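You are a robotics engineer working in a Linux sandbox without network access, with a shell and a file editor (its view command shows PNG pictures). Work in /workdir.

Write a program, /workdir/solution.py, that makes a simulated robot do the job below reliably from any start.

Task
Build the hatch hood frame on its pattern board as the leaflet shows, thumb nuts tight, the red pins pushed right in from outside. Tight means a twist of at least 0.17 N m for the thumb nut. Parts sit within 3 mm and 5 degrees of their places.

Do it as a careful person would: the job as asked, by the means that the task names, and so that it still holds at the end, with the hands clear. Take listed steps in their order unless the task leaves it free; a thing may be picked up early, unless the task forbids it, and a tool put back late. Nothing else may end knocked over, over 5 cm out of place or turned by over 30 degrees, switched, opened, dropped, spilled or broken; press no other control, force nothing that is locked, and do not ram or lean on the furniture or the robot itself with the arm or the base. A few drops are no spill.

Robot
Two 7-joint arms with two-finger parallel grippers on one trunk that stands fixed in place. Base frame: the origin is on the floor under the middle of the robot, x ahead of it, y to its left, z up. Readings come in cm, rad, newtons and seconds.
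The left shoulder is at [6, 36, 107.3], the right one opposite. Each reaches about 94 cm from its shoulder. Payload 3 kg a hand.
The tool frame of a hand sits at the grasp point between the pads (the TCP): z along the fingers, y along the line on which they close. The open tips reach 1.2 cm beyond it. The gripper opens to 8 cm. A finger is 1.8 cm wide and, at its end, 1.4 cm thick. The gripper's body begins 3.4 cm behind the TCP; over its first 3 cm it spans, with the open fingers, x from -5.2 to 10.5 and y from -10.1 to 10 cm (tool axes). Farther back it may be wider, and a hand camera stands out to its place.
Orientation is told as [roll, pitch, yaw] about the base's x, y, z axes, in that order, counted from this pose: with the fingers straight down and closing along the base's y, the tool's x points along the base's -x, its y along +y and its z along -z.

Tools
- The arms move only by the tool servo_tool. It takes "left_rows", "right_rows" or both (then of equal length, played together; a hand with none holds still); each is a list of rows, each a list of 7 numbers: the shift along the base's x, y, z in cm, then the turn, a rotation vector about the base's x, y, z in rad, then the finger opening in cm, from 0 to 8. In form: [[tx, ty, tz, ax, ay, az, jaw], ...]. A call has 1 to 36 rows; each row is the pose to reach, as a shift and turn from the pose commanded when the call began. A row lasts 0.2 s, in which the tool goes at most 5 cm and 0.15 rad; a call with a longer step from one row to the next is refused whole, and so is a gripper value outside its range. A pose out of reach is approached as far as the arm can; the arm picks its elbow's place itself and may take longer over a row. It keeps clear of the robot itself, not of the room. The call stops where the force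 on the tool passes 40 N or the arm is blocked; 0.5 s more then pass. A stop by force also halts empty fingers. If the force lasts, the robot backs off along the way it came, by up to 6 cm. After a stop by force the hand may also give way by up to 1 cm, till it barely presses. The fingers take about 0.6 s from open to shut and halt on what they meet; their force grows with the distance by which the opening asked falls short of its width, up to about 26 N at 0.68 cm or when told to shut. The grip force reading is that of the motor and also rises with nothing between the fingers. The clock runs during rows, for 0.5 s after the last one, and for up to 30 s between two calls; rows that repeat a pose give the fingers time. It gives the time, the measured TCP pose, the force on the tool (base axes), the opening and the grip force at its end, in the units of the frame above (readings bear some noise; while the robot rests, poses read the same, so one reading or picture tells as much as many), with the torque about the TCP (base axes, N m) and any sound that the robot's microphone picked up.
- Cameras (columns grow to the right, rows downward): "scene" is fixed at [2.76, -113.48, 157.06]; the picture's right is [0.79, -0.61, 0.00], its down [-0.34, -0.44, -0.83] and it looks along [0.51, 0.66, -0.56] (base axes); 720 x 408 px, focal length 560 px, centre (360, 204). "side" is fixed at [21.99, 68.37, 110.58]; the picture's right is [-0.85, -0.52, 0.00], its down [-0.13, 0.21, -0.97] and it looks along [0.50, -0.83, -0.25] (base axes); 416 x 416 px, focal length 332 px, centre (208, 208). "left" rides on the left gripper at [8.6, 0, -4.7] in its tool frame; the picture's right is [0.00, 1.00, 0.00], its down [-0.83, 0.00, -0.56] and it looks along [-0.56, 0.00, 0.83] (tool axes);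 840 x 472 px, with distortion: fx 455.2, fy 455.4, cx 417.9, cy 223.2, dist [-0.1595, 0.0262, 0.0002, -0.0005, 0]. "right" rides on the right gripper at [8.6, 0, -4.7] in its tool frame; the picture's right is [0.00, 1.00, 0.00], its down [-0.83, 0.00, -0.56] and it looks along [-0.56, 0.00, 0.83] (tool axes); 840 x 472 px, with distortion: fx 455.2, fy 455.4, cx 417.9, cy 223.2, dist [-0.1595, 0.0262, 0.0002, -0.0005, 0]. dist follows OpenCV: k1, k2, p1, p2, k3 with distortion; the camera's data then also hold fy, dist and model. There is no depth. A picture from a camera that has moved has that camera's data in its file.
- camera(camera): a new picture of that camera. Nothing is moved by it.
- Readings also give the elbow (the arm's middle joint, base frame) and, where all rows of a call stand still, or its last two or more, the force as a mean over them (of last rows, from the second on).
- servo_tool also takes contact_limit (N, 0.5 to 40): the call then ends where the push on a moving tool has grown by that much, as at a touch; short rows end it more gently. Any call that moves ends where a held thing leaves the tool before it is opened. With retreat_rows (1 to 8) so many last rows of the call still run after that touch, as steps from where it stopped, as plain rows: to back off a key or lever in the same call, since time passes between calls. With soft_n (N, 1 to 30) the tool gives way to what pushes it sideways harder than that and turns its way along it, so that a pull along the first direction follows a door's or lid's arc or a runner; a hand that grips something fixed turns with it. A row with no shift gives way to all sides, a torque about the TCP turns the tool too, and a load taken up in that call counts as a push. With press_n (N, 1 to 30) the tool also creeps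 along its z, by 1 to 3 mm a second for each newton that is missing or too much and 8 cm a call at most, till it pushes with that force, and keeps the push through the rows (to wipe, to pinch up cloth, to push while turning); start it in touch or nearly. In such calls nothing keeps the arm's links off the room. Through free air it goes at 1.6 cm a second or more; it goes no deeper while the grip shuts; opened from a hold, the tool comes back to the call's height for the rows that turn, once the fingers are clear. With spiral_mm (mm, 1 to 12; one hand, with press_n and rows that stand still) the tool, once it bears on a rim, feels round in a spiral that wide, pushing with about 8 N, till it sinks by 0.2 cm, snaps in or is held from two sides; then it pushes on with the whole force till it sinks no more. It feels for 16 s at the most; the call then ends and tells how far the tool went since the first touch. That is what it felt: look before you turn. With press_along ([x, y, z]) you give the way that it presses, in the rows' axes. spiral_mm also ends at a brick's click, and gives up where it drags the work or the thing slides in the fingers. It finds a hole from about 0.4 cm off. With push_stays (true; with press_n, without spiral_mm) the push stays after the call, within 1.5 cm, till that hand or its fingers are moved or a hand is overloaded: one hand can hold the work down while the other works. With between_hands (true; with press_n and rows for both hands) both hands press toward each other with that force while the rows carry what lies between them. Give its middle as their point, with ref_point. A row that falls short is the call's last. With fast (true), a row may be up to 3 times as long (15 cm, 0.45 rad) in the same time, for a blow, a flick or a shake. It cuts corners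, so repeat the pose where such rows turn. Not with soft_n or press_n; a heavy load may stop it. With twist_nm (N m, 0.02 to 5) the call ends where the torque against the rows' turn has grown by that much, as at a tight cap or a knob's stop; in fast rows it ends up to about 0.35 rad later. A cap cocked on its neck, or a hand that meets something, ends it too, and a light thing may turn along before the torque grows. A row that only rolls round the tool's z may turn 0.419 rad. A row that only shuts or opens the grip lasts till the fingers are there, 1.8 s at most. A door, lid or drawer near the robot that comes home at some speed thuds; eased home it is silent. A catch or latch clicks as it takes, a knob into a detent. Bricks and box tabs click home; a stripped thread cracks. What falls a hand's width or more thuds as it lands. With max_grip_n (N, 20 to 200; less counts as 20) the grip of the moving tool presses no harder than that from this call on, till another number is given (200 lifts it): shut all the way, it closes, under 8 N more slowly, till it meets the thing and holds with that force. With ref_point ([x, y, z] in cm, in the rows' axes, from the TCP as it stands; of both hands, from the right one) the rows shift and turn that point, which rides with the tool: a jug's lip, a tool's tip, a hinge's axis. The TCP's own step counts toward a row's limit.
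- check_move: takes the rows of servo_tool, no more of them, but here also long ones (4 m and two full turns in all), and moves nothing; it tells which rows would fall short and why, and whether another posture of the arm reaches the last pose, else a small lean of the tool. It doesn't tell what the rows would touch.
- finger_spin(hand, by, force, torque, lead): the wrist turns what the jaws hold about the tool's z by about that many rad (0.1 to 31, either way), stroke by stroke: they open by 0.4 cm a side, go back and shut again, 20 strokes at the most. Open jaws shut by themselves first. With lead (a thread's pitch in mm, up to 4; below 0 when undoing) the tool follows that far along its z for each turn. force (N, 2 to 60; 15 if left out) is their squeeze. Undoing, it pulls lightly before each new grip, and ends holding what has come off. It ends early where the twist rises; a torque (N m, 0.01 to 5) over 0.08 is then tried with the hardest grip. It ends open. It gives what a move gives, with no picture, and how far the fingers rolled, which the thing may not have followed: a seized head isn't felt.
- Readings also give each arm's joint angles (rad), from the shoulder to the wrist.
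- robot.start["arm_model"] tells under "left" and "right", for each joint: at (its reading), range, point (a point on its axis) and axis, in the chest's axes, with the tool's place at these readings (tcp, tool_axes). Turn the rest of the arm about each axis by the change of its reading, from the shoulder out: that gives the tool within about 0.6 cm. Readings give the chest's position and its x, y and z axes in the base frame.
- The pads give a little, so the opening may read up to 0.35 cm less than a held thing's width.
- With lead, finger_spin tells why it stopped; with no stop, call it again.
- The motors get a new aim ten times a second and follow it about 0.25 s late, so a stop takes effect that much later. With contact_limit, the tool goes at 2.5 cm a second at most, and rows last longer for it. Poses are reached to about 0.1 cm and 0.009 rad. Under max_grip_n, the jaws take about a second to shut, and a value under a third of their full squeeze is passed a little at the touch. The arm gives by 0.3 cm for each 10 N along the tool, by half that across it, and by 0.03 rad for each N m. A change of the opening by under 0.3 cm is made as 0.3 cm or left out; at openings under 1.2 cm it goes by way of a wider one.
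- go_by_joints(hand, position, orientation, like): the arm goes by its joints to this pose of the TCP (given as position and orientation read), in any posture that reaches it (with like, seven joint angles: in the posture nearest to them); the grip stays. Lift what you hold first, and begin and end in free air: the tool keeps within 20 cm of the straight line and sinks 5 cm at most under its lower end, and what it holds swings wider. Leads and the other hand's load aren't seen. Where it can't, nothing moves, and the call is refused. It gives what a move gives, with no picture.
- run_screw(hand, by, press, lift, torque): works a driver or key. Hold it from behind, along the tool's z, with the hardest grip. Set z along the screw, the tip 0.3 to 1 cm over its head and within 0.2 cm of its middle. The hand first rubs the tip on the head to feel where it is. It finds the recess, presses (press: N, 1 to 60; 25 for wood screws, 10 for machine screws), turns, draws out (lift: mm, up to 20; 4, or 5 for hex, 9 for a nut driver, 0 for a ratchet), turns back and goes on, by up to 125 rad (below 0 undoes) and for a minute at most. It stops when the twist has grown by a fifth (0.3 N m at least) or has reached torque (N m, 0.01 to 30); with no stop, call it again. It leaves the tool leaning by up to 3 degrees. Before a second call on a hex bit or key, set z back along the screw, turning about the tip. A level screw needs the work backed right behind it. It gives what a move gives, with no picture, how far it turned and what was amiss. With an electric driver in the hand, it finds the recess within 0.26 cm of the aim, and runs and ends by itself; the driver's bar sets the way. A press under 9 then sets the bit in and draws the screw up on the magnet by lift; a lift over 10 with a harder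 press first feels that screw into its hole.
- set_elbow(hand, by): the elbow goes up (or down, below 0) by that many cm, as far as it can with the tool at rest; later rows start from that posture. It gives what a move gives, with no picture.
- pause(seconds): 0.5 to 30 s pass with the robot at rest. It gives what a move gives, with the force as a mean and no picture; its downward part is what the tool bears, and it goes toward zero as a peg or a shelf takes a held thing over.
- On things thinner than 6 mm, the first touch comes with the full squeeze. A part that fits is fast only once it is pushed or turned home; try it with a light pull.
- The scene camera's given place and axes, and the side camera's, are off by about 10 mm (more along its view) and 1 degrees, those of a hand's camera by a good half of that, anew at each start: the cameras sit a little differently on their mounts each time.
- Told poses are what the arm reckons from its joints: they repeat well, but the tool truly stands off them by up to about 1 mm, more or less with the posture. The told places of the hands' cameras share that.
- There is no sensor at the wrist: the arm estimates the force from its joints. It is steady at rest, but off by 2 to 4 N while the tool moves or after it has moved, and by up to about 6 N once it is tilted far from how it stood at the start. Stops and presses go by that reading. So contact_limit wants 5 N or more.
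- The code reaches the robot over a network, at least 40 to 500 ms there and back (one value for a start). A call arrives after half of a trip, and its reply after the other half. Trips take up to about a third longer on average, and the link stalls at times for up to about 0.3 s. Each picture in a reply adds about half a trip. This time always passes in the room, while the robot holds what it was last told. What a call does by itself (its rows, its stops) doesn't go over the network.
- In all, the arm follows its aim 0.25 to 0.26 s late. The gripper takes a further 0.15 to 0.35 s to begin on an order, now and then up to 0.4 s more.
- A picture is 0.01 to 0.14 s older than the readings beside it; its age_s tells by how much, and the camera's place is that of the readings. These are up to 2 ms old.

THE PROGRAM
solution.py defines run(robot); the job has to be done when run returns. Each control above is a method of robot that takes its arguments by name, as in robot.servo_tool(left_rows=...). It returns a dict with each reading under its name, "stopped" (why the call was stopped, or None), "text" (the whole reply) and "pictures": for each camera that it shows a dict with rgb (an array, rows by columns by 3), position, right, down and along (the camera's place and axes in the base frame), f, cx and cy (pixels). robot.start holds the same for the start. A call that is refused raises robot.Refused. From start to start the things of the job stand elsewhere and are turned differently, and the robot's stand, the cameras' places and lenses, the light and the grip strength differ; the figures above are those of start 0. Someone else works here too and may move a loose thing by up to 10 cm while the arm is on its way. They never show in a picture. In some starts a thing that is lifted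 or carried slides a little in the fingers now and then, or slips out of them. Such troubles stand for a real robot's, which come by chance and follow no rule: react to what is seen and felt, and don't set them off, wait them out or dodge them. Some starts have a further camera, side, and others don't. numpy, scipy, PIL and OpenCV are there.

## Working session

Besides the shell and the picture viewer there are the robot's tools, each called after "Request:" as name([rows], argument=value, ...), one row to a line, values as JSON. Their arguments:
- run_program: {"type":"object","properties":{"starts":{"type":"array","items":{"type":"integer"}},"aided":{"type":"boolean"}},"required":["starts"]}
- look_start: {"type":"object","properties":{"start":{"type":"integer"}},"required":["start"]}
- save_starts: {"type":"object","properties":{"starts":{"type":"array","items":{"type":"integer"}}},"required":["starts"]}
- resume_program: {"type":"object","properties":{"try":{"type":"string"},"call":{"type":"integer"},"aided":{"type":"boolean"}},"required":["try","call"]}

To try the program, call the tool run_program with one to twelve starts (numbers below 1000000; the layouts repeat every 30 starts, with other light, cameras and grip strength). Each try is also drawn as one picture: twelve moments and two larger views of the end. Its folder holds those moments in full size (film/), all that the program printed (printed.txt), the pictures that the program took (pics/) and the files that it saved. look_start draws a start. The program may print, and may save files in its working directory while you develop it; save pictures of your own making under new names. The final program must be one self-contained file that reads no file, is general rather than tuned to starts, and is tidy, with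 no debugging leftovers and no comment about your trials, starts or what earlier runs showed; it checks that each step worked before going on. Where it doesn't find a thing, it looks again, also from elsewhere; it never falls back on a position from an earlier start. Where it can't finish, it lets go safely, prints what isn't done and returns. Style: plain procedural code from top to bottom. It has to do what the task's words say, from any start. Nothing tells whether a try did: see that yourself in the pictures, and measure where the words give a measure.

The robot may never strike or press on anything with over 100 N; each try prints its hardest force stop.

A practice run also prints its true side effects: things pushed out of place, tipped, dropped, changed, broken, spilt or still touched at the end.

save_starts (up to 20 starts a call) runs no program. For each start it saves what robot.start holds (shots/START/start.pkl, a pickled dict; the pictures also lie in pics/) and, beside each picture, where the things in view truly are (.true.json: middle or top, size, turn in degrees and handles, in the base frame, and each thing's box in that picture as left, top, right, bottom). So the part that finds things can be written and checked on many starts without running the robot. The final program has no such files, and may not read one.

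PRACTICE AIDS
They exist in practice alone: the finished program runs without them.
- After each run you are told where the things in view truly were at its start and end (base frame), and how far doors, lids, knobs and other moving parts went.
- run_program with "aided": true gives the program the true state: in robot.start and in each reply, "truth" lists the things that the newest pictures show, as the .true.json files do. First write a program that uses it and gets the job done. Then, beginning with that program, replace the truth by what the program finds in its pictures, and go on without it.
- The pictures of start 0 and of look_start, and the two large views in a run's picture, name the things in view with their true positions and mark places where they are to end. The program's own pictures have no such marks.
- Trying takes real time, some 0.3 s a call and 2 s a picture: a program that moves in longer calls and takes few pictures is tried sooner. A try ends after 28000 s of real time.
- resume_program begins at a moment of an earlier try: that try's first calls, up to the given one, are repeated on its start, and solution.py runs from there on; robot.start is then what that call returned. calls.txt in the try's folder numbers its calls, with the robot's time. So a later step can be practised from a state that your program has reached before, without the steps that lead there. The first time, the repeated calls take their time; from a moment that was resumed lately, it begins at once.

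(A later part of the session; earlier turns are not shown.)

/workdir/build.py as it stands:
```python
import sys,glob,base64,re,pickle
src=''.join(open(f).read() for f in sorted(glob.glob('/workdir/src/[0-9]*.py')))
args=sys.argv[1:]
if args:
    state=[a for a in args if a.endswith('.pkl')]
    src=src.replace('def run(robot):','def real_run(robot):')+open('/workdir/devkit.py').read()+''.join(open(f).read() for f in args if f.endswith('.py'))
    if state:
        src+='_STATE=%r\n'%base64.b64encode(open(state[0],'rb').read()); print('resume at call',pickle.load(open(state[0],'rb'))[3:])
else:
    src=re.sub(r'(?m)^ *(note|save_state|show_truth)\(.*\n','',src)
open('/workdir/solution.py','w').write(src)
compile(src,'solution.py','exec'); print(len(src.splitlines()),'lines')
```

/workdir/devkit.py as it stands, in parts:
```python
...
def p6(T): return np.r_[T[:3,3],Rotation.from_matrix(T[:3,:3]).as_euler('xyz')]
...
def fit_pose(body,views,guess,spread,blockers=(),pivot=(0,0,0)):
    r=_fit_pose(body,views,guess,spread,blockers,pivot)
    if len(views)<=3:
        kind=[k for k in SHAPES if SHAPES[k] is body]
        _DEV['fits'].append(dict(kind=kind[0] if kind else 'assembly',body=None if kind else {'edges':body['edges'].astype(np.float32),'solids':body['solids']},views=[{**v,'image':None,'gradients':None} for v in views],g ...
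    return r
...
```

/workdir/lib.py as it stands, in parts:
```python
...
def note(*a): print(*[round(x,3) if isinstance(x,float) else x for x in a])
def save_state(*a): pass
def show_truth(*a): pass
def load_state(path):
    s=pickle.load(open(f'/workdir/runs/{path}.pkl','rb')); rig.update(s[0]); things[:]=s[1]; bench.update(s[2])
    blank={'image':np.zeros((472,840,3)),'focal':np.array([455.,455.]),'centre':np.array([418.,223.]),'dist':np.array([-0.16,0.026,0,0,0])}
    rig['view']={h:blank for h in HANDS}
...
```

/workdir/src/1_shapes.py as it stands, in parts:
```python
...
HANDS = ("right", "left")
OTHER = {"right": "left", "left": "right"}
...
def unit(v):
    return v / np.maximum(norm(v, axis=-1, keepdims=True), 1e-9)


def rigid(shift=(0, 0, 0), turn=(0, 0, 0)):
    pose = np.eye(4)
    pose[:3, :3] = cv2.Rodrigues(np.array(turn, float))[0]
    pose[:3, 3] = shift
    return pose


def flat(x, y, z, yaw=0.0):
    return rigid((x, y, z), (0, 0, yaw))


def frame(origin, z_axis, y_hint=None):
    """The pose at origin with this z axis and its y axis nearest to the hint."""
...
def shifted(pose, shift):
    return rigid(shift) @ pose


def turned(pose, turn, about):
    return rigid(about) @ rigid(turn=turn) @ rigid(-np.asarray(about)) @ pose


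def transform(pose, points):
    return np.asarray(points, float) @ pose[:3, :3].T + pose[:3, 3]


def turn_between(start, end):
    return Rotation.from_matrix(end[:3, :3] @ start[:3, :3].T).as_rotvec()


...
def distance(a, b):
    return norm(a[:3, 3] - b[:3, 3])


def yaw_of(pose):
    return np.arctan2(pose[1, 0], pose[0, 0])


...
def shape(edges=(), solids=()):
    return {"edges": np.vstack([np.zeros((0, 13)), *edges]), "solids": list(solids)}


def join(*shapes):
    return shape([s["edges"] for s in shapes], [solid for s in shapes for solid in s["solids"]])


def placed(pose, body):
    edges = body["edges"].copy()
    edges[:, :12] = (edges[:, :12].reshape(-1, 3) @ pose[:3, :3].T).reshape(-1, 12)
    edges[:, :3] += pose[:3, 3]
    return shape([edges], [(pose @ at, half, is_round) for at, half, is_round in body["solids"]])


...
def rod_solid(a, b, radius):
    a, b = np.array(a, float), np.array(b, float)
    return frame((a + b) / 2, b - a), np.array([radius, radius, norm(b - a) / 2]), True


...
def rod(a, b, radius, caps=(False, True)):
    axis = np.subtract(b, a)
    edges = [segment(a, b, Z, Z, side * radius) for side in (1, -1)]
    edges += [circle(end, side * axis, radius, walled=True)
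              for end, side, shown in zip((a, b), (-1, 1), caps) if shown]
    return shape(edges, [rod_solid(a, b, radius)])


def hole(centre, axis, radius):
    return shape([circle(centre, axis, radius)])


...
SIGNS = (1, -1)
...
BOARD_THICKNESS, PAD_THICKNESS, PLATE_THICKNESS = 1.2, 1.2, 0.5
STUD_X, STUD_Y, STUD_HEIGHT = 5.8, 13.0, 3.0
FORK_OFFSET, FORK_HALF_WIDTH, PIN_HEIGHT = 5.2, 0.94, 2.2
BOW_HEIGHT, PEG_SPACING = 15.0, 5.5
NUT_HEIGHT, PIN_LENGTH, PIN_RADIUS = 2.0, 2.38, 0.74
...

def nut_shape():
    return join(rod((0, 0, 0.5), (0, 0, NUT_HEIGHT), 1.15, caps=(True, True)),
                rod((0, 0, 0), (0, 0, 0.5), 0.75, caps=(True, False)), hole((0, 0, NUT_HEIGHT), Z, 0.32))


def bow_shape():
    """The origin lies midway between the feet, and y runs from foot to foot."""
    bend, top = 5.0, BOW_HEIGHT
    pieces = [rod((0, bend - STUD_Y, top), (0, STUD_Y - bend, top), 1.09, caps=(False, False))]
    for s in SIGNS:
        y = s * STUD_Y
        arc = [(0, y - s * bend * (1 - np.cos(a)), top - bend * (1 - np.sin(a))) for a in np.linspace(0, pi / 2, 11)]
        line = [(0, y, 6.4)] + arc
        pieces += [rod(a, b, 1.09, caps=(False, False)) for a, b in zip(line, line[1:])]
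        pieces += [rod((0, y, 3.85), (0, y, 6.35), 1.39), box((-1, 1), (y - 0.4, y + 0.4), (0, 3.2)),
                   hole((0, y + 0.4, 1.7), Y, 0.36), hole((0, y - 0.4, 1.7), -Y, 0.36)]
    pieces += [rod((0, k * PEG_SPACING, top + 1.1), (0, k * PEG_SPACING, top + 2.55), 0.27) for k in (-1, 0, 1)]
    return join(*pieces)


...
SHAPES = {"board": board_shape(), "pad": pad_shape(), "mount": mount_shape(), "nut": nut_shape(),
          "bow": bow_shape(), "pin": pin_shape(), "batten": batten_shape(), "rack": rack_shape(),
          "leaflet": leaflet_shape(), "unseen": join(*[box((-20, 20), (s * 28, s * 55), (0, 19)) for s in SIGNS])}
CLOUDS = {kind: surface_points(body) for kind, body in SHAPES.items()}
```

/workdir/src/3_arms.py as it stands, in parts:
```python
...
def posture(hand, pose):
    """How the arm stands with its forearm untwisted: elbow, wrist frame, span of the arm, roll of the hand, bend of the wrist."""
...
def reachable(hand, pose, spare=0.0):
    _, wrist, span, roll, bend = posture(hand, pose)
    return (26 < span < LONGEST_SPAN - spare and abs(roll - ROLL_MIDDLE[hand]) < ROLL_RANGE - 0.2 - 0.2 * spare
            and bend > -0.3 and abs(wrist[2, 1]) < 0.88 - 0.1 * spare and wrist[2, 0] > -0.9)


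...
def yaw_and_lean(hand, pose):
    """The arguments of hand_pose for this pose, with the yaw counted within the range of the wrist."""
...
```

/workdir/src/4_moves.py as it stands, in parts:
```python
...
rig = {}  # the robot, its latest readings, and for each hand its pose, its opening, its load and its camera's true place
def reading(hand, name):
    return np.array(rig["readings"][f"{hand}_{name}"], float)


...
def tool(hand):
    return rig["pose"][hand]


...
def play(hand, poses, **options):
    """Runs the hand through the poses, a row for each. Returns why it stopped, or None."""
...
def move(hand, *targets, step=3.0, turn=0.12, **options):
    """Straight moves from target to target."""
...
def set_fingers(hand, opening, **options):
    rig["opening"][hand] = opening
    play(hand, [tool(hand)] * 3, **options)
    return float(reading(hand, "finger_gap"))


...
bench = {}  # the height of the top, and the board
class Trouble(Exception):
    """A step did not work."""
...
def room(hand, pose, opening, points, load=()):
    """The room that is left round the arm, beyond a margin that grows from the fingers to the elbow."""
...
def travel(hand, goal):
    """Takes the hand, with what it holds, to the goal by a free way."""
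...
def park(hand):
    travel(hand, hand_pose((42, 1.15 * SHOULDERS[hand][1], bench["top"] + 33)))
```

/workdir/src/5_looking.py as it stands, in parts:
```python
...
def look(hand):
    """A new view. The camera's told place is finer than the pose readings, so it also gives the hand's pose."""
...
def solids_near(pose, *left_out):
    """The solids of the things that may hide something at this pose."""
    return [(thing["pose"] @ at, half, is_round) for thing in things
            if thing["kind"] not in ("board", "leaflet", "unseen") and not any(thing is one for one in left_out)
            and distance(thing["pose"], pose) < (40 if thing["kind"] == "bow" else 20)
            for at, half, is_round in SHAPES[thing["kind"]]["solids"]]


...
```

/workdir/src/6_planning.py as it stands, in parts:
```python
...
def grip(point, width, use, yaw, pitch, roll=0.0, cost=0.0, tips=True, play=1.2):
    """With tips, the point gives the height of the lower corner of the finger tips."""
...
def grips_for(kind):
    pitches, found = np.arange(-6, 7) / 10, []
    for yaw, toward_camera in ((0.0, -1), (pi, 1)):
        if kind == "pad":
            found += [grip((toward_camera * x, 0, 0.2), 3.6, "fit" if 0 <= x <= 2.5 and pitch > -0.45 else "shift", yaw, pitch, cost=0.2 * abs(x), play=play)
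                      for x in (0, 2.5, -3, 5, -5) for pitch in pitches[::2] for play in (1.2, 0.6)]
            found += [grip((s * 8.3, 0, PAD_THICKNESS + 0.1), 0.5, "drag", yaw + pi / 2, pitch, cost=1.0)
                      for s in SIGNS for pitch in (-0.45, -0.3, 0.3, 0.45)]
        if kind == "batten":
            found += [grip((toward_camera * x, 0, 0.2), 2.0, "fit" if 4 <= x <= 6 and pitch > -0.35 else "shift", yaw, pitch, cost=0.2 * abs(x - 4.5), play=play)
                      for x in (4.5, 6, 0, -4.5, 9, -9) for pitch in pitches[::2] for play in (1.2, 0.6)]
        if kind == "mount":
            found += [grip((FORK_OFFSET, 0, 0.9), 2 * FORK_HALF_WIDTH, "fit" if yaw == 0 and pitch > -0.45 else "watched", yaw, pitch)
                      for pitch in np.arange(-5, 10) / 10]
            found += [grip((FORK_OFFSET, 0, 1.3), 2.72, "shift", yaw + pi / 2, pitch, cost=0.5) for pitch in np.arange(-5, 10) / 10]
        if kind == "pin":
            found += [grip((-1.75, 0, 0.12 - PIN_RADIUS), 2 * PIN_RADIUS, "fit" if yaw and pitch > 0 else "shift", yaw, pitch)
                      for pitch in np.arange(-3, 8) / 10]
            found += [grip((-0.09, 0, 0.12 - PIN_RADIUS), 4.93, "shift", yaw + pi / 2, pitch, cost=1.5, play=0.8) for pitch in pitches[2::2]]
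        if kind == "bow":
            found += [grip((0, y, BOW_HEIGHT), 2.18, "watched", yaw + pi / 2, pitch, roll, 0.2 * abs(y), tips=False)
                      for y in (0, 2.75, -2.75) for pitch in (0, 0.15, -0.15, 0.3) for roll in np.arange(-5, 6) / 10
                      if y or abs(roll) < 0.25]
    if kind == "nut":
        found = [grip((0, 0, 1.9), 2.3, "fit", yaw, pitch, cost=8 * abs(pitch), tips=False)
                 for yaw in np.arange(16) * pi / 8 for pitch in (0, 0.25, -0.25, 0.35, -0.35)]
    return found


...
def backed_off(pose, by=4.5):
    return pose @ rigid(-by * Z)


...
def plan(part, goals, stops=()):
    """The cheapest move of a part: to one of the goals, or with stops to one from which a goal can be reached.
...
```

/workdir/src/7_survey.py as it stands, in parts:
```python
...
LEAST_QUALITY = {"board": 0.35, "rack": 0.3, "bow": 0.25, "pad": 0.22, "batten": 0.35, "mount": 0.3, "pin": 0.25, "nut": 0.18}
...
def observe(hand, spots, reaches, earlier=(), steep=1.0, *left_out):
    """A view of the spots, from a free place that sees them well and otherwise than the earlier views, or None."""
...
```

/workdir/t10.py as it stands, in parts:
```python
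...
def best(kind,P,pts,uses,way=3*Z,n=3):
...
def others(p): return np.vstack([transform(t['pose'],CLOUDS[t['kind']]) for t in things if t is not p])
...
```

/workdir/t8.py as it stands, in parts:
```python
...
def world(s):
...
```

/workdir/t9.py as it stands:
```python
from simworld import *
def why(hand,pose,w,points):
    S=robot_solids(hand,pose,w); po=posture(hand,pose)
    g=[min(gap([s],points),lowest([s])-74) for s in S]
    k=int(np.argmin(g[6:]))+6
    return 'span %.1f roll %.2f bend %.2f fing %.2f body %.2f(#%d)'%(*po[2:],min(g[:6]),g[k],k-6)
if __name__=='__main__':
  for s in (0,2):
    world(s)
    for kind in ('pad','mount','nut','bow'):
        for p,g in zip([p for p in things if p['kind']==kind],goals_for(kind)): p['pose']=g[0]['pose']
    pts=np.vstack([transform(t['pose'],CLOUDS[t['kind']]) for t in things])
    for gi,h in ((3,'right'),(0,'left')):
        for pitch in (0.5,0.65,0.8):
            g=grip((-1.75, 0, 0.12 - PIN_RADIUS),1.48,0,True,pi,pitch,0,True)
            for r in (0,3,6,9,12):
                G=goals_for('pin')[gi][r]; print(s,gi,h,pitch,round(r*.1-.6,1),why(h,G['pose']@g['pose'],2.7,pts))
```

View /workdir/tmp/m.png

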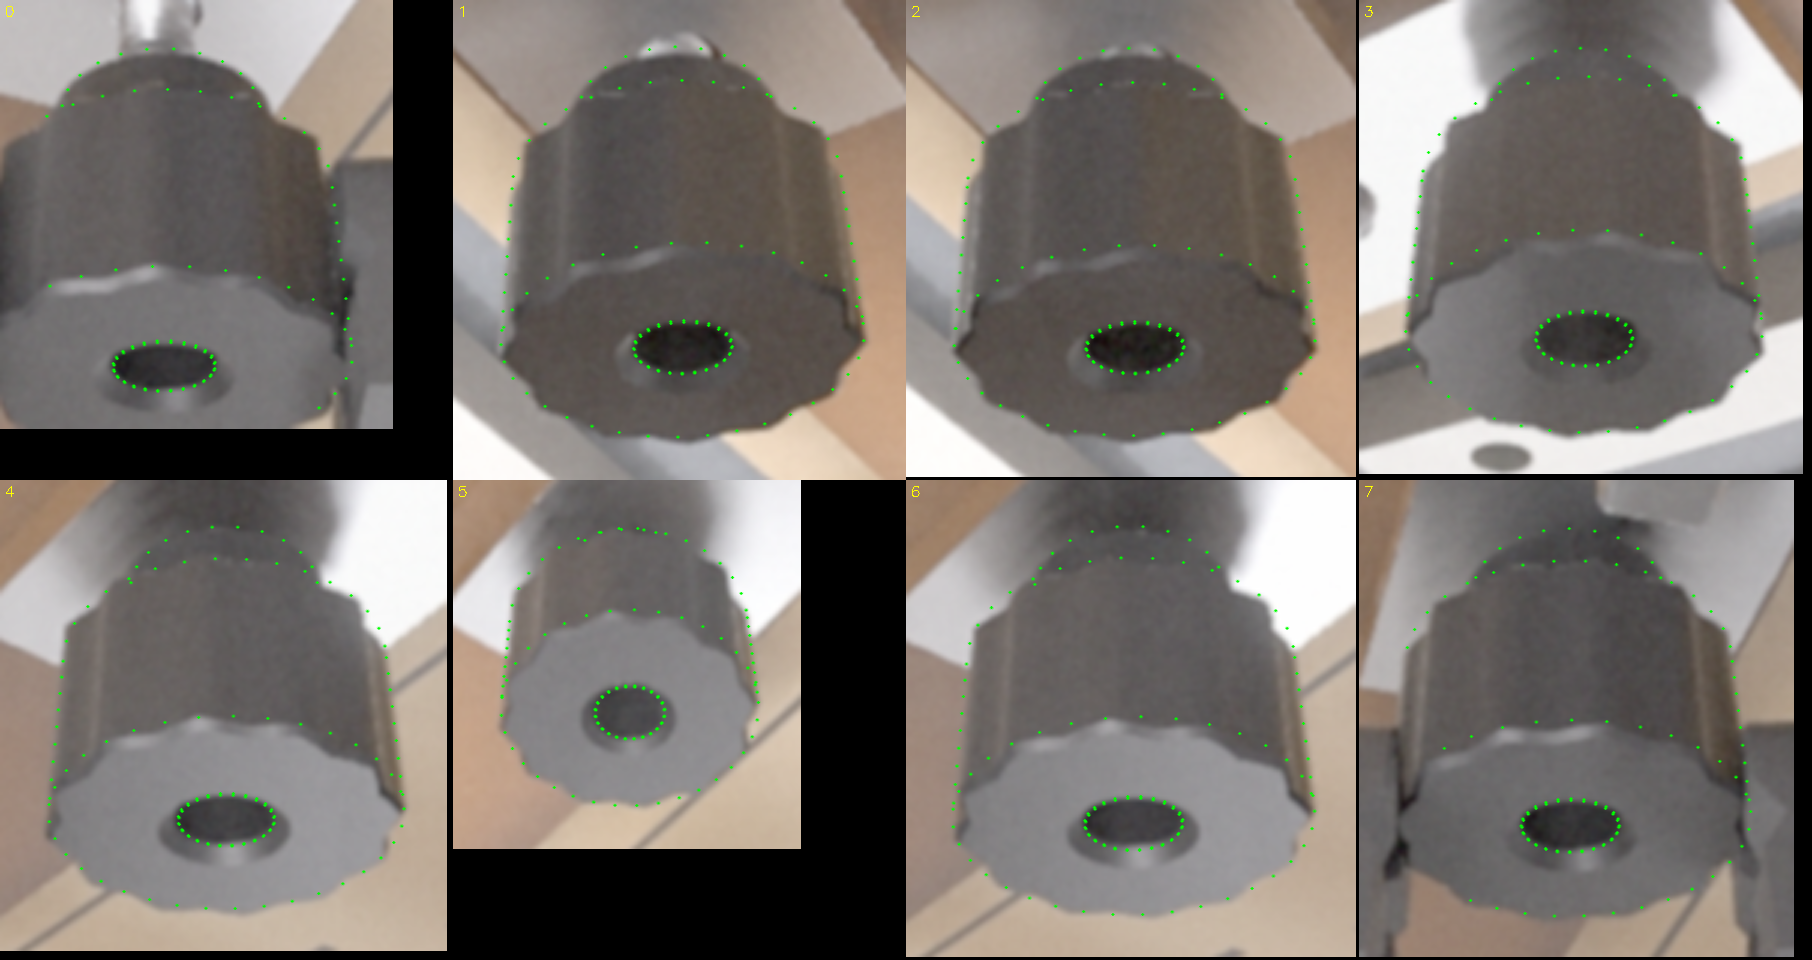

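```bash
cd /workdir && python - <<'E'
s=open('src/1_shapes.py').read()
a=s.index('def nut_shape'); b=s.index('def bow_shape')
s=s[:a]+'''def nut_shape():
    knob, bore = rod((0, 0, 0.8), (0, 0, NUT_HEIGHT), 1.16, caps=(True, True)), NUT_HEIGHT - 0.1
    return join(shape([knob["edges"]], [rod_solid((0, 0, 0.8), (0, 0, bore), 1.16)]), rod((0, 0, 0), (0, 0, 0.8), 0.72, caps=(True, False)),
                hole((0, 0, NUT_HEIGHT), Z, 0.42), hole((0, 0, bore), Z, 0.32))


'''+s[b:]
open('src/1_shapes.py','w').write(s)
s=open('src/6_planning.py').read()
s=s.replace('found = [grip((0, 0, 1.9), 2.3, "fit"','found = [grip((0, 0, 1.9), 2.35, "fit"')
open('src/6_planning.py','w').write(s)
E
cat > src/8_handling.py <<'E'


# ---------------------------------------------------------------- taking and fitting parts

def anchor(view, about, *left_out):
    """Corrects the place of a view's camera by where it sees the board and what is built on it."""
    hand, built = view["hand"], [thing for thing in things if thing["built"] and not any(thing is one for one in left_out)]
    body = join(*[placed(thing["pose"], SHAPES[thing["kind"]]) for thing in built])
    body["edges"] = body["edges"][norm(body["edges"][:, :3] - about, axis=1) < 19]
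    seen, quality, count = fit_pose(body, [view], rigid(rig["drift"][hand]), [0.1, 0.1, 0.1, 0.004, 0.004, 0.004],
                                    solids_near(rigid(about), *built), about)
    note("anchor", hand, quality, count, transform(seen, about) - about, turn_between(np.eye(4), seen))
    if quality < 0.25:
        seen = rigid(rig["drift"][hand])
    rig["drift"][hand] = transform(seen, about) - about
    view["eye"] = inv(seen) @ view["eye"]
    return view


def measure(part, views, spread, pivot=(0, 0, 0)):
    """Refines the pose of a part, if the views show it there."""
    kind = part["kind"]
    pose, quality, count = fit_pose(SHAPES[kind], views, part["pose"], spread, solids_near(part["pose"], part), pivot)
    note("measure", kind, quality, count, p6(inv(part["pose"]) @ pose))
    if quality < LEAST_QUALITY[kind] or count < 20:
        return False
    part["pose"] = pose
    return True


def misfit(part, pose):
    """The shift and turn that take a part to the pose, without the turn about its own axis that a round part is free to have."""
    shift, free = pose[:3, 3] - part["pose"][:3, 3], {"nut": 2, "pin": 0}.get(part["kind"])
    return shift, turn_between(part["pose"], pose) if free is None else np.cross(part["pose"][:3, free], pose[:3, free])


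def holding(hand, grip):
    return -0.45 < float(reading(hand, "finger_gap")) - grip["width"] < 0.3


def let_go(hand, grip):
    """Opens the fingers and draws them back."""
    part, rig["held"][hand] = rig["held"][hand], None
    if part:
        part["pose"] = tool(hand) @ part["in_hand"]
    set_fingers(hand, grip["opening"])
    move(hand, backed_off(tool(hand)), step=1.5)


def feel_toward(hand, target, force, step=0.5):
    """Moves until the hand meets something that pushes back. Returns how far it stayed short of the target."""
    for _ in range(4):
        before = reading(hand, "wrist_force")
        stopped = move(hand, target, step=step, contact_limit=force)
        note("feel", bool(stopped), tool(hand)[:3, 3] - target[:3, 3], reading(hand, "wrist_force") - before)
        if not stopped or norm(reading(hand, "wrist_force") - before) > 0.4 * force:
            break
    return distance(tool(hand), target)


def take(part, hand, grip):
    kind = part["kind"]
    rig["opening"][hand] = grip["opening"]
    travel(hand, backed_off(part["pose"] @ grip["pose"]))
    spread = [0.2, 0.2, 0.05, 0, 0, {"nut": 0, "pin": 0.06, "mount": 0.05}.get(kind, 0.015)]
    if not measure(part, [look(hand)], spread, grip["pose"][:3, 3]):
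        raise Trouble(f"the {kind} is not where it was")
    target = part["pose"] @ grip["pose"]
    move(hand, backed_off(target, 3.5))
    if feel_toward(hand, target, 12, 1.0) > 0.3:
        move(hand, backed_off(target))
        raise Trouble(f"something is in the way to the {kind}")
    set_fingers(hand, 0.0)
    note("shut", reading(hand, "finger_gap"), reading(hand, "grasp_force"), reading(hand, "wrist_force"))
    if not holding(hand, grip):
        let_go(hand, grip)
        raise Trouble(f"the fingers missed the {kind}")
    part["in_hand"], rig["held"][hand] = inv(grip["pose"]), part


MATING_SPOTS = {"bow": [(x, s * STUD_Y, z) for s in SIGNS for x in (-1, 1) for z in (0, 1.5, 3, -0.6)],
                "mount": [(x, y, PLATE_THICKNESS) for x in (-1, 1, 3) for y in (-1, 1)]}


def measure_held(part, hand, grip, first):
    """Finds where the held part is against the assembly, by the hand's own camera or by that of the other hand."""
    kind, viewer = part["kind"], OTHER[hand] if grip["use"] == "watched" else hand
    part["pose"], views = tool(hand) @ part["in_hand"], []
    if first and viewer != hand:
        for _ in range(2):
            views += filter(None, [observe(viewer, transform(part["pose"], MATING_SPOTS[kind]), (16, 22, 28, 34), views, -0.3, part)])
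    views = [anchor(view, part["pose"][:3, 3]) for view in views or [look(viewer)]]
    size = 0.2 if first else 0.07
    spread = [size] * 3 + ([size / 12] * 3 if kind == "bow" else [0.02, 0.04, 0.02 * (kind != "nut")])
    if not holding(hand, grip) or not measure(part, views, spread, grip["pose"][:3, 3]):
        raise Trouble(f"the {kind} has slipped")
    part["in_hand"] = inv(tool(hand)) @ part["pose"]


def align(part, hand, grip, target, way):
    """Looks and corrects until the held part is at the target. Each correction ends along the way in, which takes up the arm's play."""
    extent = {"pad": STUD_X, "batten": 11, "bow": STUD_Y}.get(part["kind"], 3)
    for attempt in range(6):
        measure_held(part, hand, grip, attempt == 0)
        shift, turn = misfit(part, target)
        note("align", shift, turn)
        if norm(np.cross(shift, unit(way))) + extent * abs(turn @ unit(way)) < 0.05 + 0.01 * attempt and norm(turn) < 0.02 and norm(shift) < 0.15:
            return
        aim = shifted(turned(tool(hand), turn, part["pose"][:3, 3]), shift)
        move(hand, shifted(aim, 0.4 * unit(way)), aim, step=0.4)


def fit_in(part, hand, grip, goal):
    """Takes the held part to its goal and pushes it home."""
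    hover = shifted(goal["pose"], goal["way"])
    if "aside" in goal:
        travel(hand, shifted(hover, goal["aside"]) @ inv(part["in_hand"]))
        part["pose"] = tool(hand) @ part["in_hand"]
        anchor(look(hand), hover[:3, 3])
    travel(hand, hover @ inv(part["in_hand"]))
    align(part, hand, grip, hover, goal["way"])
    depth = (part["pose"][:3, 3] - goal["pose"][:3, 3]) @ unit(goal["way"])
    feel_toward(hand, shifted(tool(hand), -(depth + 0.15) * unit(goal["way"])), 10, 0.4)
    measure_held(part, hand, grip, False)
    note("seated", *misfit(part, goal["pose"]))
    let_go(hand, grip)


# ---------------------------------------------------------------- thumb nuts

def strokes(nut):
    """The longest clockwise sweep round the nut that a hand can make, leaning no more than it has to. Returns the hand and its poses."""
    points = np.vstack([transform(thing["pose"], CLOUDS[thing["kind"]]) for thing in things if thing is not nut])
    options = []
    for hand, pitch in itertools.product(HANDS, (0, 0.25, -0.25, 0.35, -0.35, 0.45, -0.45)):
        sweep = []
        for yaw in np.arange(2 * pi, -2 * pi, -0.13):
            pose = rigid(nut["pose"][:3, 3]) @ grip((0, 0, 2.3), 0, "fit", yaw, pitch, tips=False)["pose"]
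            if reachable(hand, pose, 0.3) and abs(posture(hand, pose)[1][2, 1]) < 0.45 and room(hand, pose, 3.1, points) > 0.15:
                sweep = sweep[-23:] + [pose]
                options.append((len(sweep) - 8 * abs(pitch) - 0.05 * posture(hand, pose)[2], hand, sweep))
            else:
                sweep = []
    return max(options, key=lambda option: option[0])[1:]


def tighten(nut):
    """Turns a nut stroke by stroke until the hardest grip slips over its lobes, which takes about twice the twist asked for."""
    hand, sweep = strokes(nut)
    note("strokes", hand, len(sweep), yaw_and_lean(hand, sweep[0]), yaw_and_lean(hand, sweep[-1]))
    middle = len(sweep) // 2
    rig["opening"][hand] = 3.1
    travel(hand, backed_off(sweep[middle]))
    anchor(look(hand), nut["pose"][:3, 3])
    sweep = [shifted(pose, rig["drift"][hand]) for pose in sweep]
    if feel_toward(hand, sweep[middle], 12, 1.0) > 0.3:
        raise Trouble("the fingers did not get round the nut")
    play(hand, sweep[middle::-1])
    for stroke in range(int(60 / (0.13 * len(sweep)))):
        set_fingers(hand, 0.0)
        gaps, twists = [], []
        for poses in (sweep[:-4], sweep[-4:-2], sweep[-2:]):
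            play(hand, poses)
            gaps.append(float(reading(hand, "finger_gap")))
            twists.append(reading(hand, "ft_torque")[2])
        note("stroke", stroke, gaps, twists, reading(hand, "wrist_force"), reading(hand, "elbow"))
        set_fingers(hand, 3.1)
        if np.ptp(gaps) > 0.05:
            break
        play(hand, sweep[::-1])
    play(hand, sweep[:middle:-1])
    move(hand, backed_off(tool(hand)))
E
cat > src/9_job.py <<'E'


# ---------------------------------------------------------------- the job

def built(kind, near):
    """The built part of this kind that is nearest to a place on the board."""
    return min((thing for thing in things if thing["kind"] == kind and thing["built"]),
               key=lambda thing: norm(thing["pose"][:3, 3] - transform(bench["board"], near)))


def goals_for(kind, sx, sy):
    """The poses in which a part may fill its place, by the parts that it sits on, and the way out from there."""
    board, stud = bench["board"], (sx * STUD_X, sy * STUD_Y, PAD_THICKNESS)
    if kind == "pad":
        return [{"pose": board @ flat(0, sy * STUD_Y, 0, yaw), "way": 3.5 * Z, "aside": (0, -3.5 * sy, 1)} for yaw in (0, pi)]
    if kind == "mount":
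        pose, pad = board @ flat(*stud, (sx < 0) * pi), built("pad", stud)["pose"]
        misses = transform(pad, [(s * 8.3, 0, PAD_THICKNESS) for s in SIGNS]) - transform(pose, 2.5 * X)
        return [{"pose": shifted(pose, min(misses, key=norm) / 2), "way": 2.3 * Z}]
    if kind == "nut":
        return [{"pose": board @ rigid(stud) @ rigid(1.3 * Z), "way": 1.0 * Z}]
    if kind == "bow":
        left, right = (transform(built("mount", (sx * STUD_X, s * STUD_Y, 0))["pose"], (FORK_OFFSET, 0, PLATE_THICKNESS)) for s in SIGNS)
        return [{"pose": frame((left + right) / 2, Z, s * (left - right)), "way": 3.3 * Z} for s in SIGNS]
    if kind == "pin":
        side = sx * sy
        pose = built("mount", stud)["pose"] @ flat(FORK_OFFSET, side * FORK_HALF_WIDTH, PIN_HEIGHT, -side * pi / 2)
        return [{"pose": pose @ rigid(turn=roll * X), "way": -2.9 * pose[:3, 0]} for roll in np.arange(-7, 8) / 10]
    pegs = []
    for s in SIGNS:
        bow = built("bow", (s * 11, 0, 0))["pose"]
        pegs.append(transform(bow, (0, sy * PEG_SPACING * np.sign(bow[:3, 1] @ board[:3, 1]), BOW_HEIGHT + 1.09)))
    return [{"pose": frame(np.mean(pegs, 0), Z, s * np.cross(Z, pegs[0] - pegs[1])), "way": 2 * Z} for s in SIGNS]
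E
cat > exp/e8.py <<'E'
def do(kind,sx,sy,name):
    goals=goals_for(kind,sx,sy)
    parts=[p for p in things if p['kind']==kind and not p['built']]
    res=[plan(p,goals) for p in parts]; k=int(np.argmin([r[0] for r in res])); c,hand,grip,goal=res[k]; part=parts[k]
    note('=====plan',kind,sx,sy,c,hand,grip and p6(grip['pose']),grip and grip['use'],goal and p6(goal['pose']))
    park(OTHER[hand])
    take(part,hand,grip)
    move(hand,shifted(tool(hand),2*Z),step=1.0)
    fit_in(part,hand,grip,goal)
    if kind=='nut':
        part['pose']=shifted(goal['pose'],-0.8*Z); tighten(part)
    v=anchor(look(hand),part['pose'][:3,3]); show_truth(name)
    measure(part,[v],[.1,.1,.1,.01,.01,.03*(kind!='nut')]); note('final',p6(inv(goal['pose'])@part['pose']))
    l=inv(goal['pose'])@part['pose']
    if kind in('pad','mount'): part['pose']=goal['pose']@flat(l[0,3],l[1,3],0,yaw_of(l))
    if kind=='nut': part['pose']=shifted(goal['pose'],-0.8*Z)
    part['built']=True
def dev_run(robot):
    load_state(robot); rig['drift']={h:np.zeros(3) for h in HANDS}; B=bench['board']
    for t in things:
        if t['built'] and t['kind'] in('pad','mount'):
            l=inv(B)@t['pose']; t['pose']=B@flat(l[0,3],l[1,3],{'pad':0,'mount':1.2}[t['kind']],yaw_of(l))
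    do('nut',1,-1,'thumb nut'); do('nut',-1,-1,'thumb nut'); save_state('s4')
    do('pad',0,1,'teak pad'); save_state('s5')
    do('mount',1,1,'deck mount'); save_state('s6')
    do('mount',-1,1,'deck mount'); save_state('s7')
E
python build.py exp/e8.py runs/010_start0/s2.pkl
```

```text
resume at call (110,)
1393 lines
```

Request:
resume_program(try="010_start0", call=110, aided=true)

```text
start 0: the program crashed; ended at 753 s after 204 calls; force stops 0; side effects: none; picture: runs/013_start0/film.png
truly, at the start (base frame, cm): teak pad middle [69.3, 5.0, 75.0], turned -88.0 degrees; teak pad middle [78.8, 11.1, 75.0], turned -88.0 degrees; deck mount middle [67.9, -53.5, 75.6], turned -71.0 degrees; quick pin middle [58.7, -18.3, 74.7], turned -167.0 degrees; deck mount middle [71.6, -59.9, 75.6], turned 94.0 degrees; quick pin middle [56.6, -27.7, 74.7], turned 175.0 degrees; deck mount middle [91.3, -58.2, 75.6], turned -77.0 degrees; quick pin middle [57.3, -34.6, 74.7], turned -150.0 degrees; deck mount middle [57.7, -55.2, 75.6], turned 150.0 degrees; quick pin middle [57.2, -44.8, 74.7], turned -167.0 degrees; hood bow middle [74.0, 27.1, 83.6], turned 0.0 degrees; hood bow middle [74.0, 19.9, 83.6], turned 0.0 degrees; roof batten middle [75.5, -36.5, 74.5], turned -93.0 degrees; roof batten middle [74.6, -41.3, 74.5], turned -88.0 degrees; roof batten middle [74.2, -47.2, 74.5], turned -93.0 degrees; thumb nut middle [56.2, 12.9, 75.0], turned -107.0 degrees
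truly, at the end (base frame, cm): teak pad middle [75.9, -29.0, 76.2], turned -90.0 degrees; teak pad middle [78.8, 11.1, 75.0], turned -88.0 degrees; deck mount middle [84.4, -29.0, 78.0], turned -90.0 degrees; quick pin middle [58.7, -18.3, 74.7], turned -167.0 degrees; deck mount middle [71.6, -59.9, 75.6], turned 94.0 degrees; quick pin middle [56.6, -27.7, 74.7], turned 175.0 degrees; deck mount middle [91.3, -58.2, 75.6], turned -77.0 degrees; quick pin middle [57.3, -34.6, 74.7], turned -150.0 degrees; deck mount middle [67.4, -29.0, 78.0], turned 90.0 degrees; quick pin middle [57.2, -44.8, 74.7], turned -167.0 degrees; hood bow middle [74.0, 27.1, 83.6], turned 0.0 degrees; hood bow middle [74.0, 19.9, 83.6], turned 0.0 degrees; roof batten middle [75.5, -36.5, 74.5], turned -93.0 degrees; roof batten middle [74.6, -41.3, 74.5], turned -88.0 degrees; roof batten middle [74.2, -47.2, 74.5], turned -93.0 degrees; thumb nut middle [56.2, 12.9, 75.0], turned -107.0 degrees
Traceback (most recent call last):
  File "solution.py", line 1363, in run
    try: dev_run(rec)
         ~~~~~~~^^^^^
  File "solution.py", line 1390, in dev_run
    do('pad',0,1,'teak pad'); save_state('s5')
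    ~~^^^^^^^^^^^^^^^^^^^^^^
  File "solution.py", line 1372, in do
    park(OTHER[hand])
         ~~~~~^^^^^^
KeyError: None
```

```bash
cd /workdir && cut -c1-220 runs/013_start0/notes.txt | sed 's/np.float64//g'
```

```text
 112    220 p2 =====plan nut 1 -1 1.614 right [0.    0.    1.9   3.142 0.    0.393] fit [ 81.649 -29.079  77.747   0.      0.     -0.001]
 116    237 p3 measure nut 0.523 121 [-0.017  0.117  0.018  0.     0.     0.   ]
 118    241 p3 feel False [0. 0. 0.] [-0.7  0.5  0.5]
 119    242 p3 shut 2.23 26.1 [-1.   0.7 -0.7]
 122    251 p4 anchor right 0.487 653 [0.131 0.283 0.089] [-0.003 -0.001  0.003]
 122    251 p4 measure nut 0.439 98 [ 0.043 -0.19   0.048 -0.     0.001 -0.   ]
 122    251 p4 align [-0.043  0.19  -0.048] [ 0.    -0.001  0.   ]
 124    254 p5 anchor right 0.524 638 [0.129 0.267 0.099] [-0.005 -0.006  0.003]
 124    254 p5 measure nut 0.434 98 [-0.023 -0.015  0.008 -0.     0.006 -0.   ]
 124    254 p5 align [ 0.023  0.015 -0.008] [ 0.    -0.006  0.   ]
 125    256 p5 feel False [0. 0. 0.] [0.  0.6 1.7]
 126    256 p6 anchor right 0.466 555 [0.163 0.302 0.107] [-0.005 -0.006  0.003]
 126    256 p6 measure nut 0.452 99 [ 0.026 -0.013  0.009 -0.004 -0.013  0.   ]
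 126    256 p6 seated [-0.003  0.028  0.141] [ 0.004  0.007 -0.   ]
 128    260 p6 strokes right 24 ((1.47318530717959), array([ 0.249, -0.024,  0.   ])) ((-1.5168146928204076), array([-0.25 , -0.013,  0.   ]))
 130    268 p7 anchor right 0.608 606 [0.033 0.157 0.109] [-0.004  0.002  0.002]
 131    272 p7 feel False [0. 0. 0.] [-0.3 -1.2  1.2]
 136    284 p7 stroke 0 [2.35, 2.35, 2.35] [(0.23), (0.22), (0.29)] [-0.3 -1.4 -0.7] [ 35.59 -23.39 112.79]
 142    300 p7 stroke 1 [2.29, 2.29, 2.29] [(-0.01), (0.17), (0.11)] [-1.8 -0.1 -0.4] [ 35.7  -23.61 112.69]
 148    317 p7 stroke 2 [2.17, 2.17, 2.17] [(0.15), (0.2), (0.1)] [-3.1  0.5 -0.2] [ 35.69 -23.49 112.81]
 154    333 p7 stroke 3 [2.23, 2.23, 2.23] [(0.07), (0.11), (0.18)] [ 1.5 -1.6 -0.4] [ 35.6 -23.5 112.9]
 160    349 p7 stroke 4 [2.29, 2.29, 2.29] [(0.02), (0.04), (0.13)] [-3.   0.6 -1.8] [ 35.6  -23.19 112.7 ]
 166    365 p7 stroke 5 [2.32, 2.32, 2.32] [(0.16), (0.03), (0.09)] [-2.1  0.1 -1.1] [ 35.62 -23.3  112.71]
 172    382 p7 stroke 6 [2.29, 2.29, 2.29] [(0.13), (0.06), (0.21)] [-0.8  2.8 -0.6] [ 35.6  -23.32 112.71]
 178    398 p7 stroke 7 [2.17, 2.17, 2.17] [(0.18), (0.08), (0.32)] [-3.9 -0.2 -0.5] [ 35.68 -23.49 112.6 ]
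 184    414 p7 stroke 8 [2.23, 2.23, 2.23] [(0.03), (0.06), (0.26)] [-1.1 -1.4 -0.2] [ 35.62 -23.19 112.52]
 190    430 p7 stroke 9 [2.29, 2.29, 2.29] [(0.11), (0.13), (0.12)] [-0.6 -0.9 -0.6] [ 35.6  -23.39 112.6 ]
 196    446 p7 stroke 10 [2.32, 2.32, 2.32] [(0.04), (0.21), (0.09)] [-2.2 -0.8  0.5] [ 35.62 -23.19 112.4 ]
 202    462 p7 stroke 11 [2.29, 2.29, 2.29] [(0.07), (0.19), (0.16)] [ 2.8 -2.  -0.2] [ 35.6  -23.23 112.49]
 208    480 p7 stroke 12 [2.23, 2.32, 2.23] [(0.31), (0.3), (0.27)] [-2.1 -0.2 -0.7] [ 35.6  -23.29 112.69]
 212    486 p8 anchor right 0.629 662 [0.037 0.155 0.083] [-0.003 -0.     0.002]
 212    486 p8 truth thumb nut [56.2, 12.9, 75.0] -107.0
 212    486 p8 measure nut 0.475 125 [-0.067 -0.038  0.003  0.003  0.001  0.   ]
 212    486 p8 final [-0.067 -0.038 -0.797  0.003  0.001  0.   ]
 212    486 p8 =====plan nut -1 -1 1.549 right [0.    0.    1.9   3.142 0.    0.393] fit [ 70.049 -29.071  77.747   0.      0.     -0.001]
 216    502 p9 measure nut 0.501 121 [-0.067  0.123  0.021  0.     0.     0.   ]
 218    506 p9 feel False [0. 0. 0.] [ 0.   0.7 -0.8]
 219    508 p9 shut 2.35 25.8 [-0.6  1.2 -1.3]
 222    514 p10 anchor right 0.562 394 [-0.093  0.194  0.034] [-0.005 -0.003 -0.001]
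 222    514 p10 measure nut 0.449 98 [ 0.206 -0.139  0.148  0.003 -0.022 -0.   ]
 222    514 p10 align [-0.206  0.139 -0.148] [-0.003  0.022  0.   ]
 224    516 p11 anchor right 0.514 427 [-0.106  0.217  0.023] [-0.004 -0.003 -0.001]
 224    516 p11 measure nut 0.45 100 [ 0.007  0.045  0.014  0.004 -0.007 -0.   ]
 224    516 p11 align [-0.007 -0.045 -0.014] [-0.004  0.007  0.   ]
 225    516 p11 !! servo_tool stopped in row 4 (right hand): the force on the tool changed by as much as was asked; the commanded pose now lies on the row's line, as far along as the tool got []
 225    518 p11 feel True [ 0.036 -0.043  0.115] [ 0.1 -0.6 -0.7]
 226    520 p11 feel False [0. 0. 0.] [ 1.4 -1.4  1.5]
 227    520 p12 anchor right 0.563 331 [-0.106  0.205  0.003] [-0.003 -0.005 -0.001]
 227    520 p12 measure nut 0.406 98 [ 0.082 -0.071  0.021  0.002 -0.013 -0.   ]
 227    520 p12 seated [-0.089  0.025  0.129] [-0.006  0.02   0.   ]
 229    523 p12 strokes right 24 ((1.4731853071795904), array([-0.249,  0.024,  0.   ])) ((-1.5168146928204076), array([ 0.25 ,  0.013, -0.   ]))
 232    534 p13 anchor right 0.634 553 [-0.03   0.133  0.122] [-0.003 -0.002 -0.005]
 233    537 p13 feel False [0. 0. 0.] [-1.4 -1.   0.9]
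 238    550 p13 stroke 0 [2.26, 2.23, 2.23] [(0.06), (-0.05), (-0.03)] [ 1.7  1.  -2. ] [ 31.91 -26.79 124.99]
 244    566 p13 stroke 1 [2.32, 2.32, 2.32] [(0.16), (0.01), (0.1)] [ 3.1  1.6 -1.4] [ 31.89 -26.8  125.  ]
 250    582 p13 stroke 2 [2.32, 2.32, 2.32] [(0.16), (0.16), (0.1)] [ 2.8 -0.2 -2. ] [ 31.9 -26.7 125. ]
 256    598 p13 stroke 3 [2.29, 2.29, 2.29] [(0.06), (0.2), (0.23)] [ 0.5  0.9 -1.5] [ 31.9  -26.79 125.  ]
 262    615 p13 stroke 4 [2.17, 2.17, 2.17] [(0.09), (0.13), (0.16)] [ 2.1  0.4 -1.5] [ 31.8  -26.6  124.91]
 268    631 p13 stroke 5 [2.23, 2.23, 2.23] [(0.04), (0.11), (0.12)] [ 1.5  0.8 -1.3] [ 31.9  -26.69 124.9 ]
 274    647 p13 stroke 6 [2.32, 2.32, 2.32] [(0.15), (0.17), (0.06)] [2.5 0.3 0.1] [ 31.91 -26.69 124.89]
 280    664 p13 stroke 7 [2.32, 2.32, 2.32] [(0.15), (0.21), (0.09)] [ 0.3  1.8 -1.3] [ 31.8  -26.5  124.89]
 286    681 p13 stroke 8 [2.29, 2.29, 2.26] [(0.22), (0.19), (0.1)] [ 1.6  1.5 -1.9] [ 31.8  -26.31 124.79]
 292    698 p13 stroke 9 [2.17, 2.17, 2.17] [(0.0), (-0.04), (0.06)] [ 0.5  1.5 -0.3] [ 31.81 -26.49 124.91]
 298    714 p13 stroke 10 [2.23, 2.23, 2.23] [(0.03), (0.08), (0.05)] [ 2.3  1.6 -2.1] [ 31.8  -26.21 124.8 ]
 304    730 p13 stroke 11 [2.29, 2.29, 2.29] [(0.06), (0.21), (0.08)] [ 0.8  3.4 -1.6] [ 31.82 -26.4  124.9 ]
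 310    747 p13 stroke 12 [2.17, 2.23, 2.32] [(0.36), (0.37), (0.22)] [ 1.3  1.5 -2. ] [ 31.79 -26.29 124.8 ]
 314    753 p14 anchor right 0.587 569 [-0.002  0.108  0.132] [-0.001 -0.004 -0.005]
 314    753 p14 truth thumb nut [56.2, 12.9, 75.0] -107.0
 314    753 p14 measure nut 0.447 113 [ 0.033 -0.028 -0.018  0.001  0.001  0.   ]
 314    753 p14 final [ 0.033 -0.028 -0.818  0.001  0.001  0.   ]
 314    753 p14 STATE s4
 314    753 p14 =====plan pad 0 1 inf None None None None
 314    753 p14 STATE crash
```

```bash
cd /workdir && export OMP_NUM_THREADS=1 OPENBLAS_NUM_THREADS=1; cat > t14.py <<'E'
from t10 import *
for s in range(30):
    yb=world(s); B=[p for p in things if p['kind']=='pad']; B.sort(key=lambda p:p['pose'][1,3])
    M=[transform(p['pose'],5.2*X) for p in things if p['kind']=='mount']; Bt=[p for p in things if p['kind']=='batten']
    print(s,yb,'pads',[(round(p['pose'][0,3],1),round(p['pose'][1,3]-yb,1),round(yaw_of(p['pose']),2)) for p in B],'far fork',max(M,key=lambda m:m[0])[:2],'battens',[round(p['pose'][0,3]) for p in Bt])
for s in (2,5,14):
    yb=world(s); B=[p for p in things if p['kind']=='pad']; B.sort(key=lambda p:p['pose'][1,3])
    B[0]['pose']=goals_for('pad')[1][0]['pose']; best('pad',B[1]['pose'],others(B[1]),('drag',))
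E
python t14.py | sed 's/np.float64//g'
```

```text
0 -16 pads [((69.3), (21.0), (0.03)), ((78.8), (27.1), (0.03))] far fork [ 93.736 -57.638] battens [74, 75, 76]
1 -11 pads [((71.4), (21.4), (0.03)), ((74.7), (29.7), (-3.11))] far fork [ 87.399 -49.777] battens [76, 76, 78]
2 -11 pads [((72.9), (20.6), (0.0)), ((78.1), (29.4), (-0.05))] far fork [ 93.831 -45.803] battens [73, 78, 78]
3 -16 pads [((71.8), (22.4), (0.05)), ((78.5), (29.9), (0.05))] far fork [ 86.681 -56.395] battens [73, 73, 76]
4 -11 pads [((72.7), (21.6), (0.12)), ((74.0), (29.0), (0.0))] far fork [ 88.33  -51.539] battens [73, 75, 75]
5 -11 pads [((74.0), (22.2), (0.0)), ((79.4), (28.8), (3.12))] far fork [ 81.781 -50.795] battens [76, 76, 76]
6 -11 pads [((70.3), (20.9), (0.0)), ((76.5), (29.6), (0.09))] far fork [ 88.303 -50.131] battens [71, 74, 76]
7 -11 pads [((74.0), (22.2), (0.0)), ((78.3), (29.0), (0.1))] far fork [ 91.39  -49.482] battens [75, 76, 81]
8 -16 pads [((71.9), (23.5), (-0.02)), ((74.0), (29.0), (0.0))] far fork [ 90.569 -59.891] battens [76, 76, 77]
9 -11 pads [((72.5), (21.6), (-0.07)), ((76.3), (29.0), (0.1))] far fork [ 92.644 -54.2  ] battens [75, 77, 79]
10 -11 pads [((74.5), (22.9), (3.11)), ((72.6), (29.9), (0.02))] far fork [ 92.028 -53.365] battens [76, 78, 80]
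11 -11 pads [((67.3), (21.1), (0.1)), ((73.0), (29.4), (-0.07))] far fork [ 87.59  -48.382] battens [73, 76, 76]
12 -11 pads [((74.0), (22.2), (0.0)), ((73.2), (29.1), (0.05))] far fork [ 80.066 -51.152] battens [75, 76, 79]
13 -11 pads [((71.4), (20.8), (0.02)), ((75.0), (28.1), (-0.05))] far fork [ 87.852 -47.866] battens [75, 76, 76]
14 -11 pads [((74.9), (21.5), (0.02)), ((86.0), (29.9), (3.05))] far fork [ 82.069 -48.009] battens [75, 76, 91]
15 -11 pads [((74.5), (22.3), (0.02)), ((74.3), (29.5), (0.02))] far fork [ 92.182 -47.71 ] battens [74, 76, 76]
16 -11 pads [((71.2), (21.6), (-0.05)), ((76.1), (29.5), (0.0))] far fork [ 88.072 -51.205] battens [73, 78, 80]
17 -11 pads [((74.4), (23.6), (0.02)), ((72.7), (30.1), (0.0))] far fork [ 87.352 -48.966] battens [74, 74, 76]
18 -11 pads [((73.2), (21.6), (0.02)), ((72.9), (29.2), (0.09))] far fork [ 86.863 -55.118] battens [73, 77, 77]
19 -11 pads [((73.9), (21.5), (0.09)), ((84.1), (28.5), (0.05))] far fork [ 93.254 -54.077] battens [74, 76, 84]
20 -11 pads [((73.6), (22.3), (-0.07)), ((74.0), (29.0), (0.0))] far fork [ 88.02  -47.675] battens [74, 76, 80]
21 -11 pads [((74.5), (21.4), (-0.03)), ((80.9), (27.9), (0.02))] far fork [ 86.85  -51.035] battens [74, 74, 80]
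22 -11 pads [((74.0), (22.3), (0.1)), ((73.0), (30.2), (0.02))] far fork [ 86.605 -50.974] battens [74, 75, 80]
23 -11 pads [((74.3), (23.3), (0.03)), ((74.0), (29.0), (0.0))] far fork [ 88.252 -52.534] battens [76, 76, 79]
24 -11 pads [((74.0), (22.2), (0.0)), ((79.4), (28.7), (3.02))] far fork [ 89.194 -54.626] battens [73, 75, 76]
25 -11 pads [((70.1), (21.0), (0.03)), ((84.8), (28.3), (-3.04))] far fork [ 93.977 -41.346] battens [75, 76, 76]
26 -11 pads [((73.0), (21.8), (0.1)), ((77.6), (29.3), (-0.02))] far fork [ 88.298 -56.587] battens [74, 76, 76]
27 -11 pads [((74.4), (21.1), (-0.05)), ((75.7), (29.3), (-0.02))] far fork [ 85.8   -52.744] battens [73, 75, 76]
28 -11 pads [((74.1), (21.8), (-0.05)), ((82.3), (28.5), (0.05))] far fork [ 87.227 -52.978] battens [75, 76, 84]
29 -11 pads [((72.5), (22.5), (0.02)), ((74.0), (29.0), (0.0))] far fork [ 87.726 -55.807] battens [76, 79, 85]
pad [78.1   18.4   74.     0.     0.    -0.052] ('drag',) 7
    [0.06 1.7  1.7 ] [np.True_, np.True_] right [69.798 18.574 76.772] 1.52 [ 0.449 -0.024  0.   ] span 71.0 roll 1.00 bend 0.74 fing 0.11 body 1.73(#7)
    [ 0.07 -0.9  -1.35] [np.True_, np.True_] left [69.802 18.657 76.712] -1.62 [ 0.3   -0.016  0.   ] span 59.6 roll -1.24 bend 0.83 fing 3.00 body -1.00(#7)
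    [ 0.06 -1.47 -0.49] [np.True_, np.True_] left [69.798 18.574 76.772] -1.62 [ 0.449 -0.024  0.   ] span 60.4 roll -1.21 bend 0.88 fing 2.52 body -1.12(#7)
pad [79.4   17.8   74.     0.     0.     3.124] ('drag',) 6
    [ 0.06 -1.21  0.41] [np.True_, np.True_] left [71.097 17.684 76.772] -1.59 [ 0.45  -0.008  0.   ] span 62.2 roll -1.17 bend 0.94 fing 2.52 body -0.86(#7)
    [ 0.07 -0.67 -1.24] [np.True_, np.True_] left [71.098 17.768 76.712] -1.59 [ 0.3   -0.005  0.   ] span 61.4 roll -1.20 bend 0.88 fing 3.00 body -0.89(#7)
    [-3.34 -1.92 -1.93] [np.True_, np.True_] left [71.104 18.122 76.712] -1.59 [-0.3    0.005  0.   ] span 58.5 roll -1.46 bend 0.57 fing 0.12 body -2.39(#5)
pad [86.    18.9   74.     0.     0.     3.054] ('drag',) 8
    [0.07 1.43 1.7 ] [np.True_, np.True_] left [77.716 19.447 76.712] 1.48 [ 0.299 -0.026  0.   ] span 66.7 roll 1.82 bend 0.93 fing 0.12 body 2.13(#9)
    [0.06 1.7  1.7 ] [np.True_, np.True_] left [77.709 19.363 76.772] 1.48 [ 0.448 -0.039  0.   ] span 67.5 roll 1.87 bend 1.01 fing 0.11 body 2.00(#7)
    [ 0.07 -0.92 -1.36] [np.True_, np.True_] left [77.716 19.447 76.712] -1.66 [ 0.299 -0.026  0.   ] span 66.5 roll -1.32 bend 0.99 fing 3.00 body -1.01(#7)
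```

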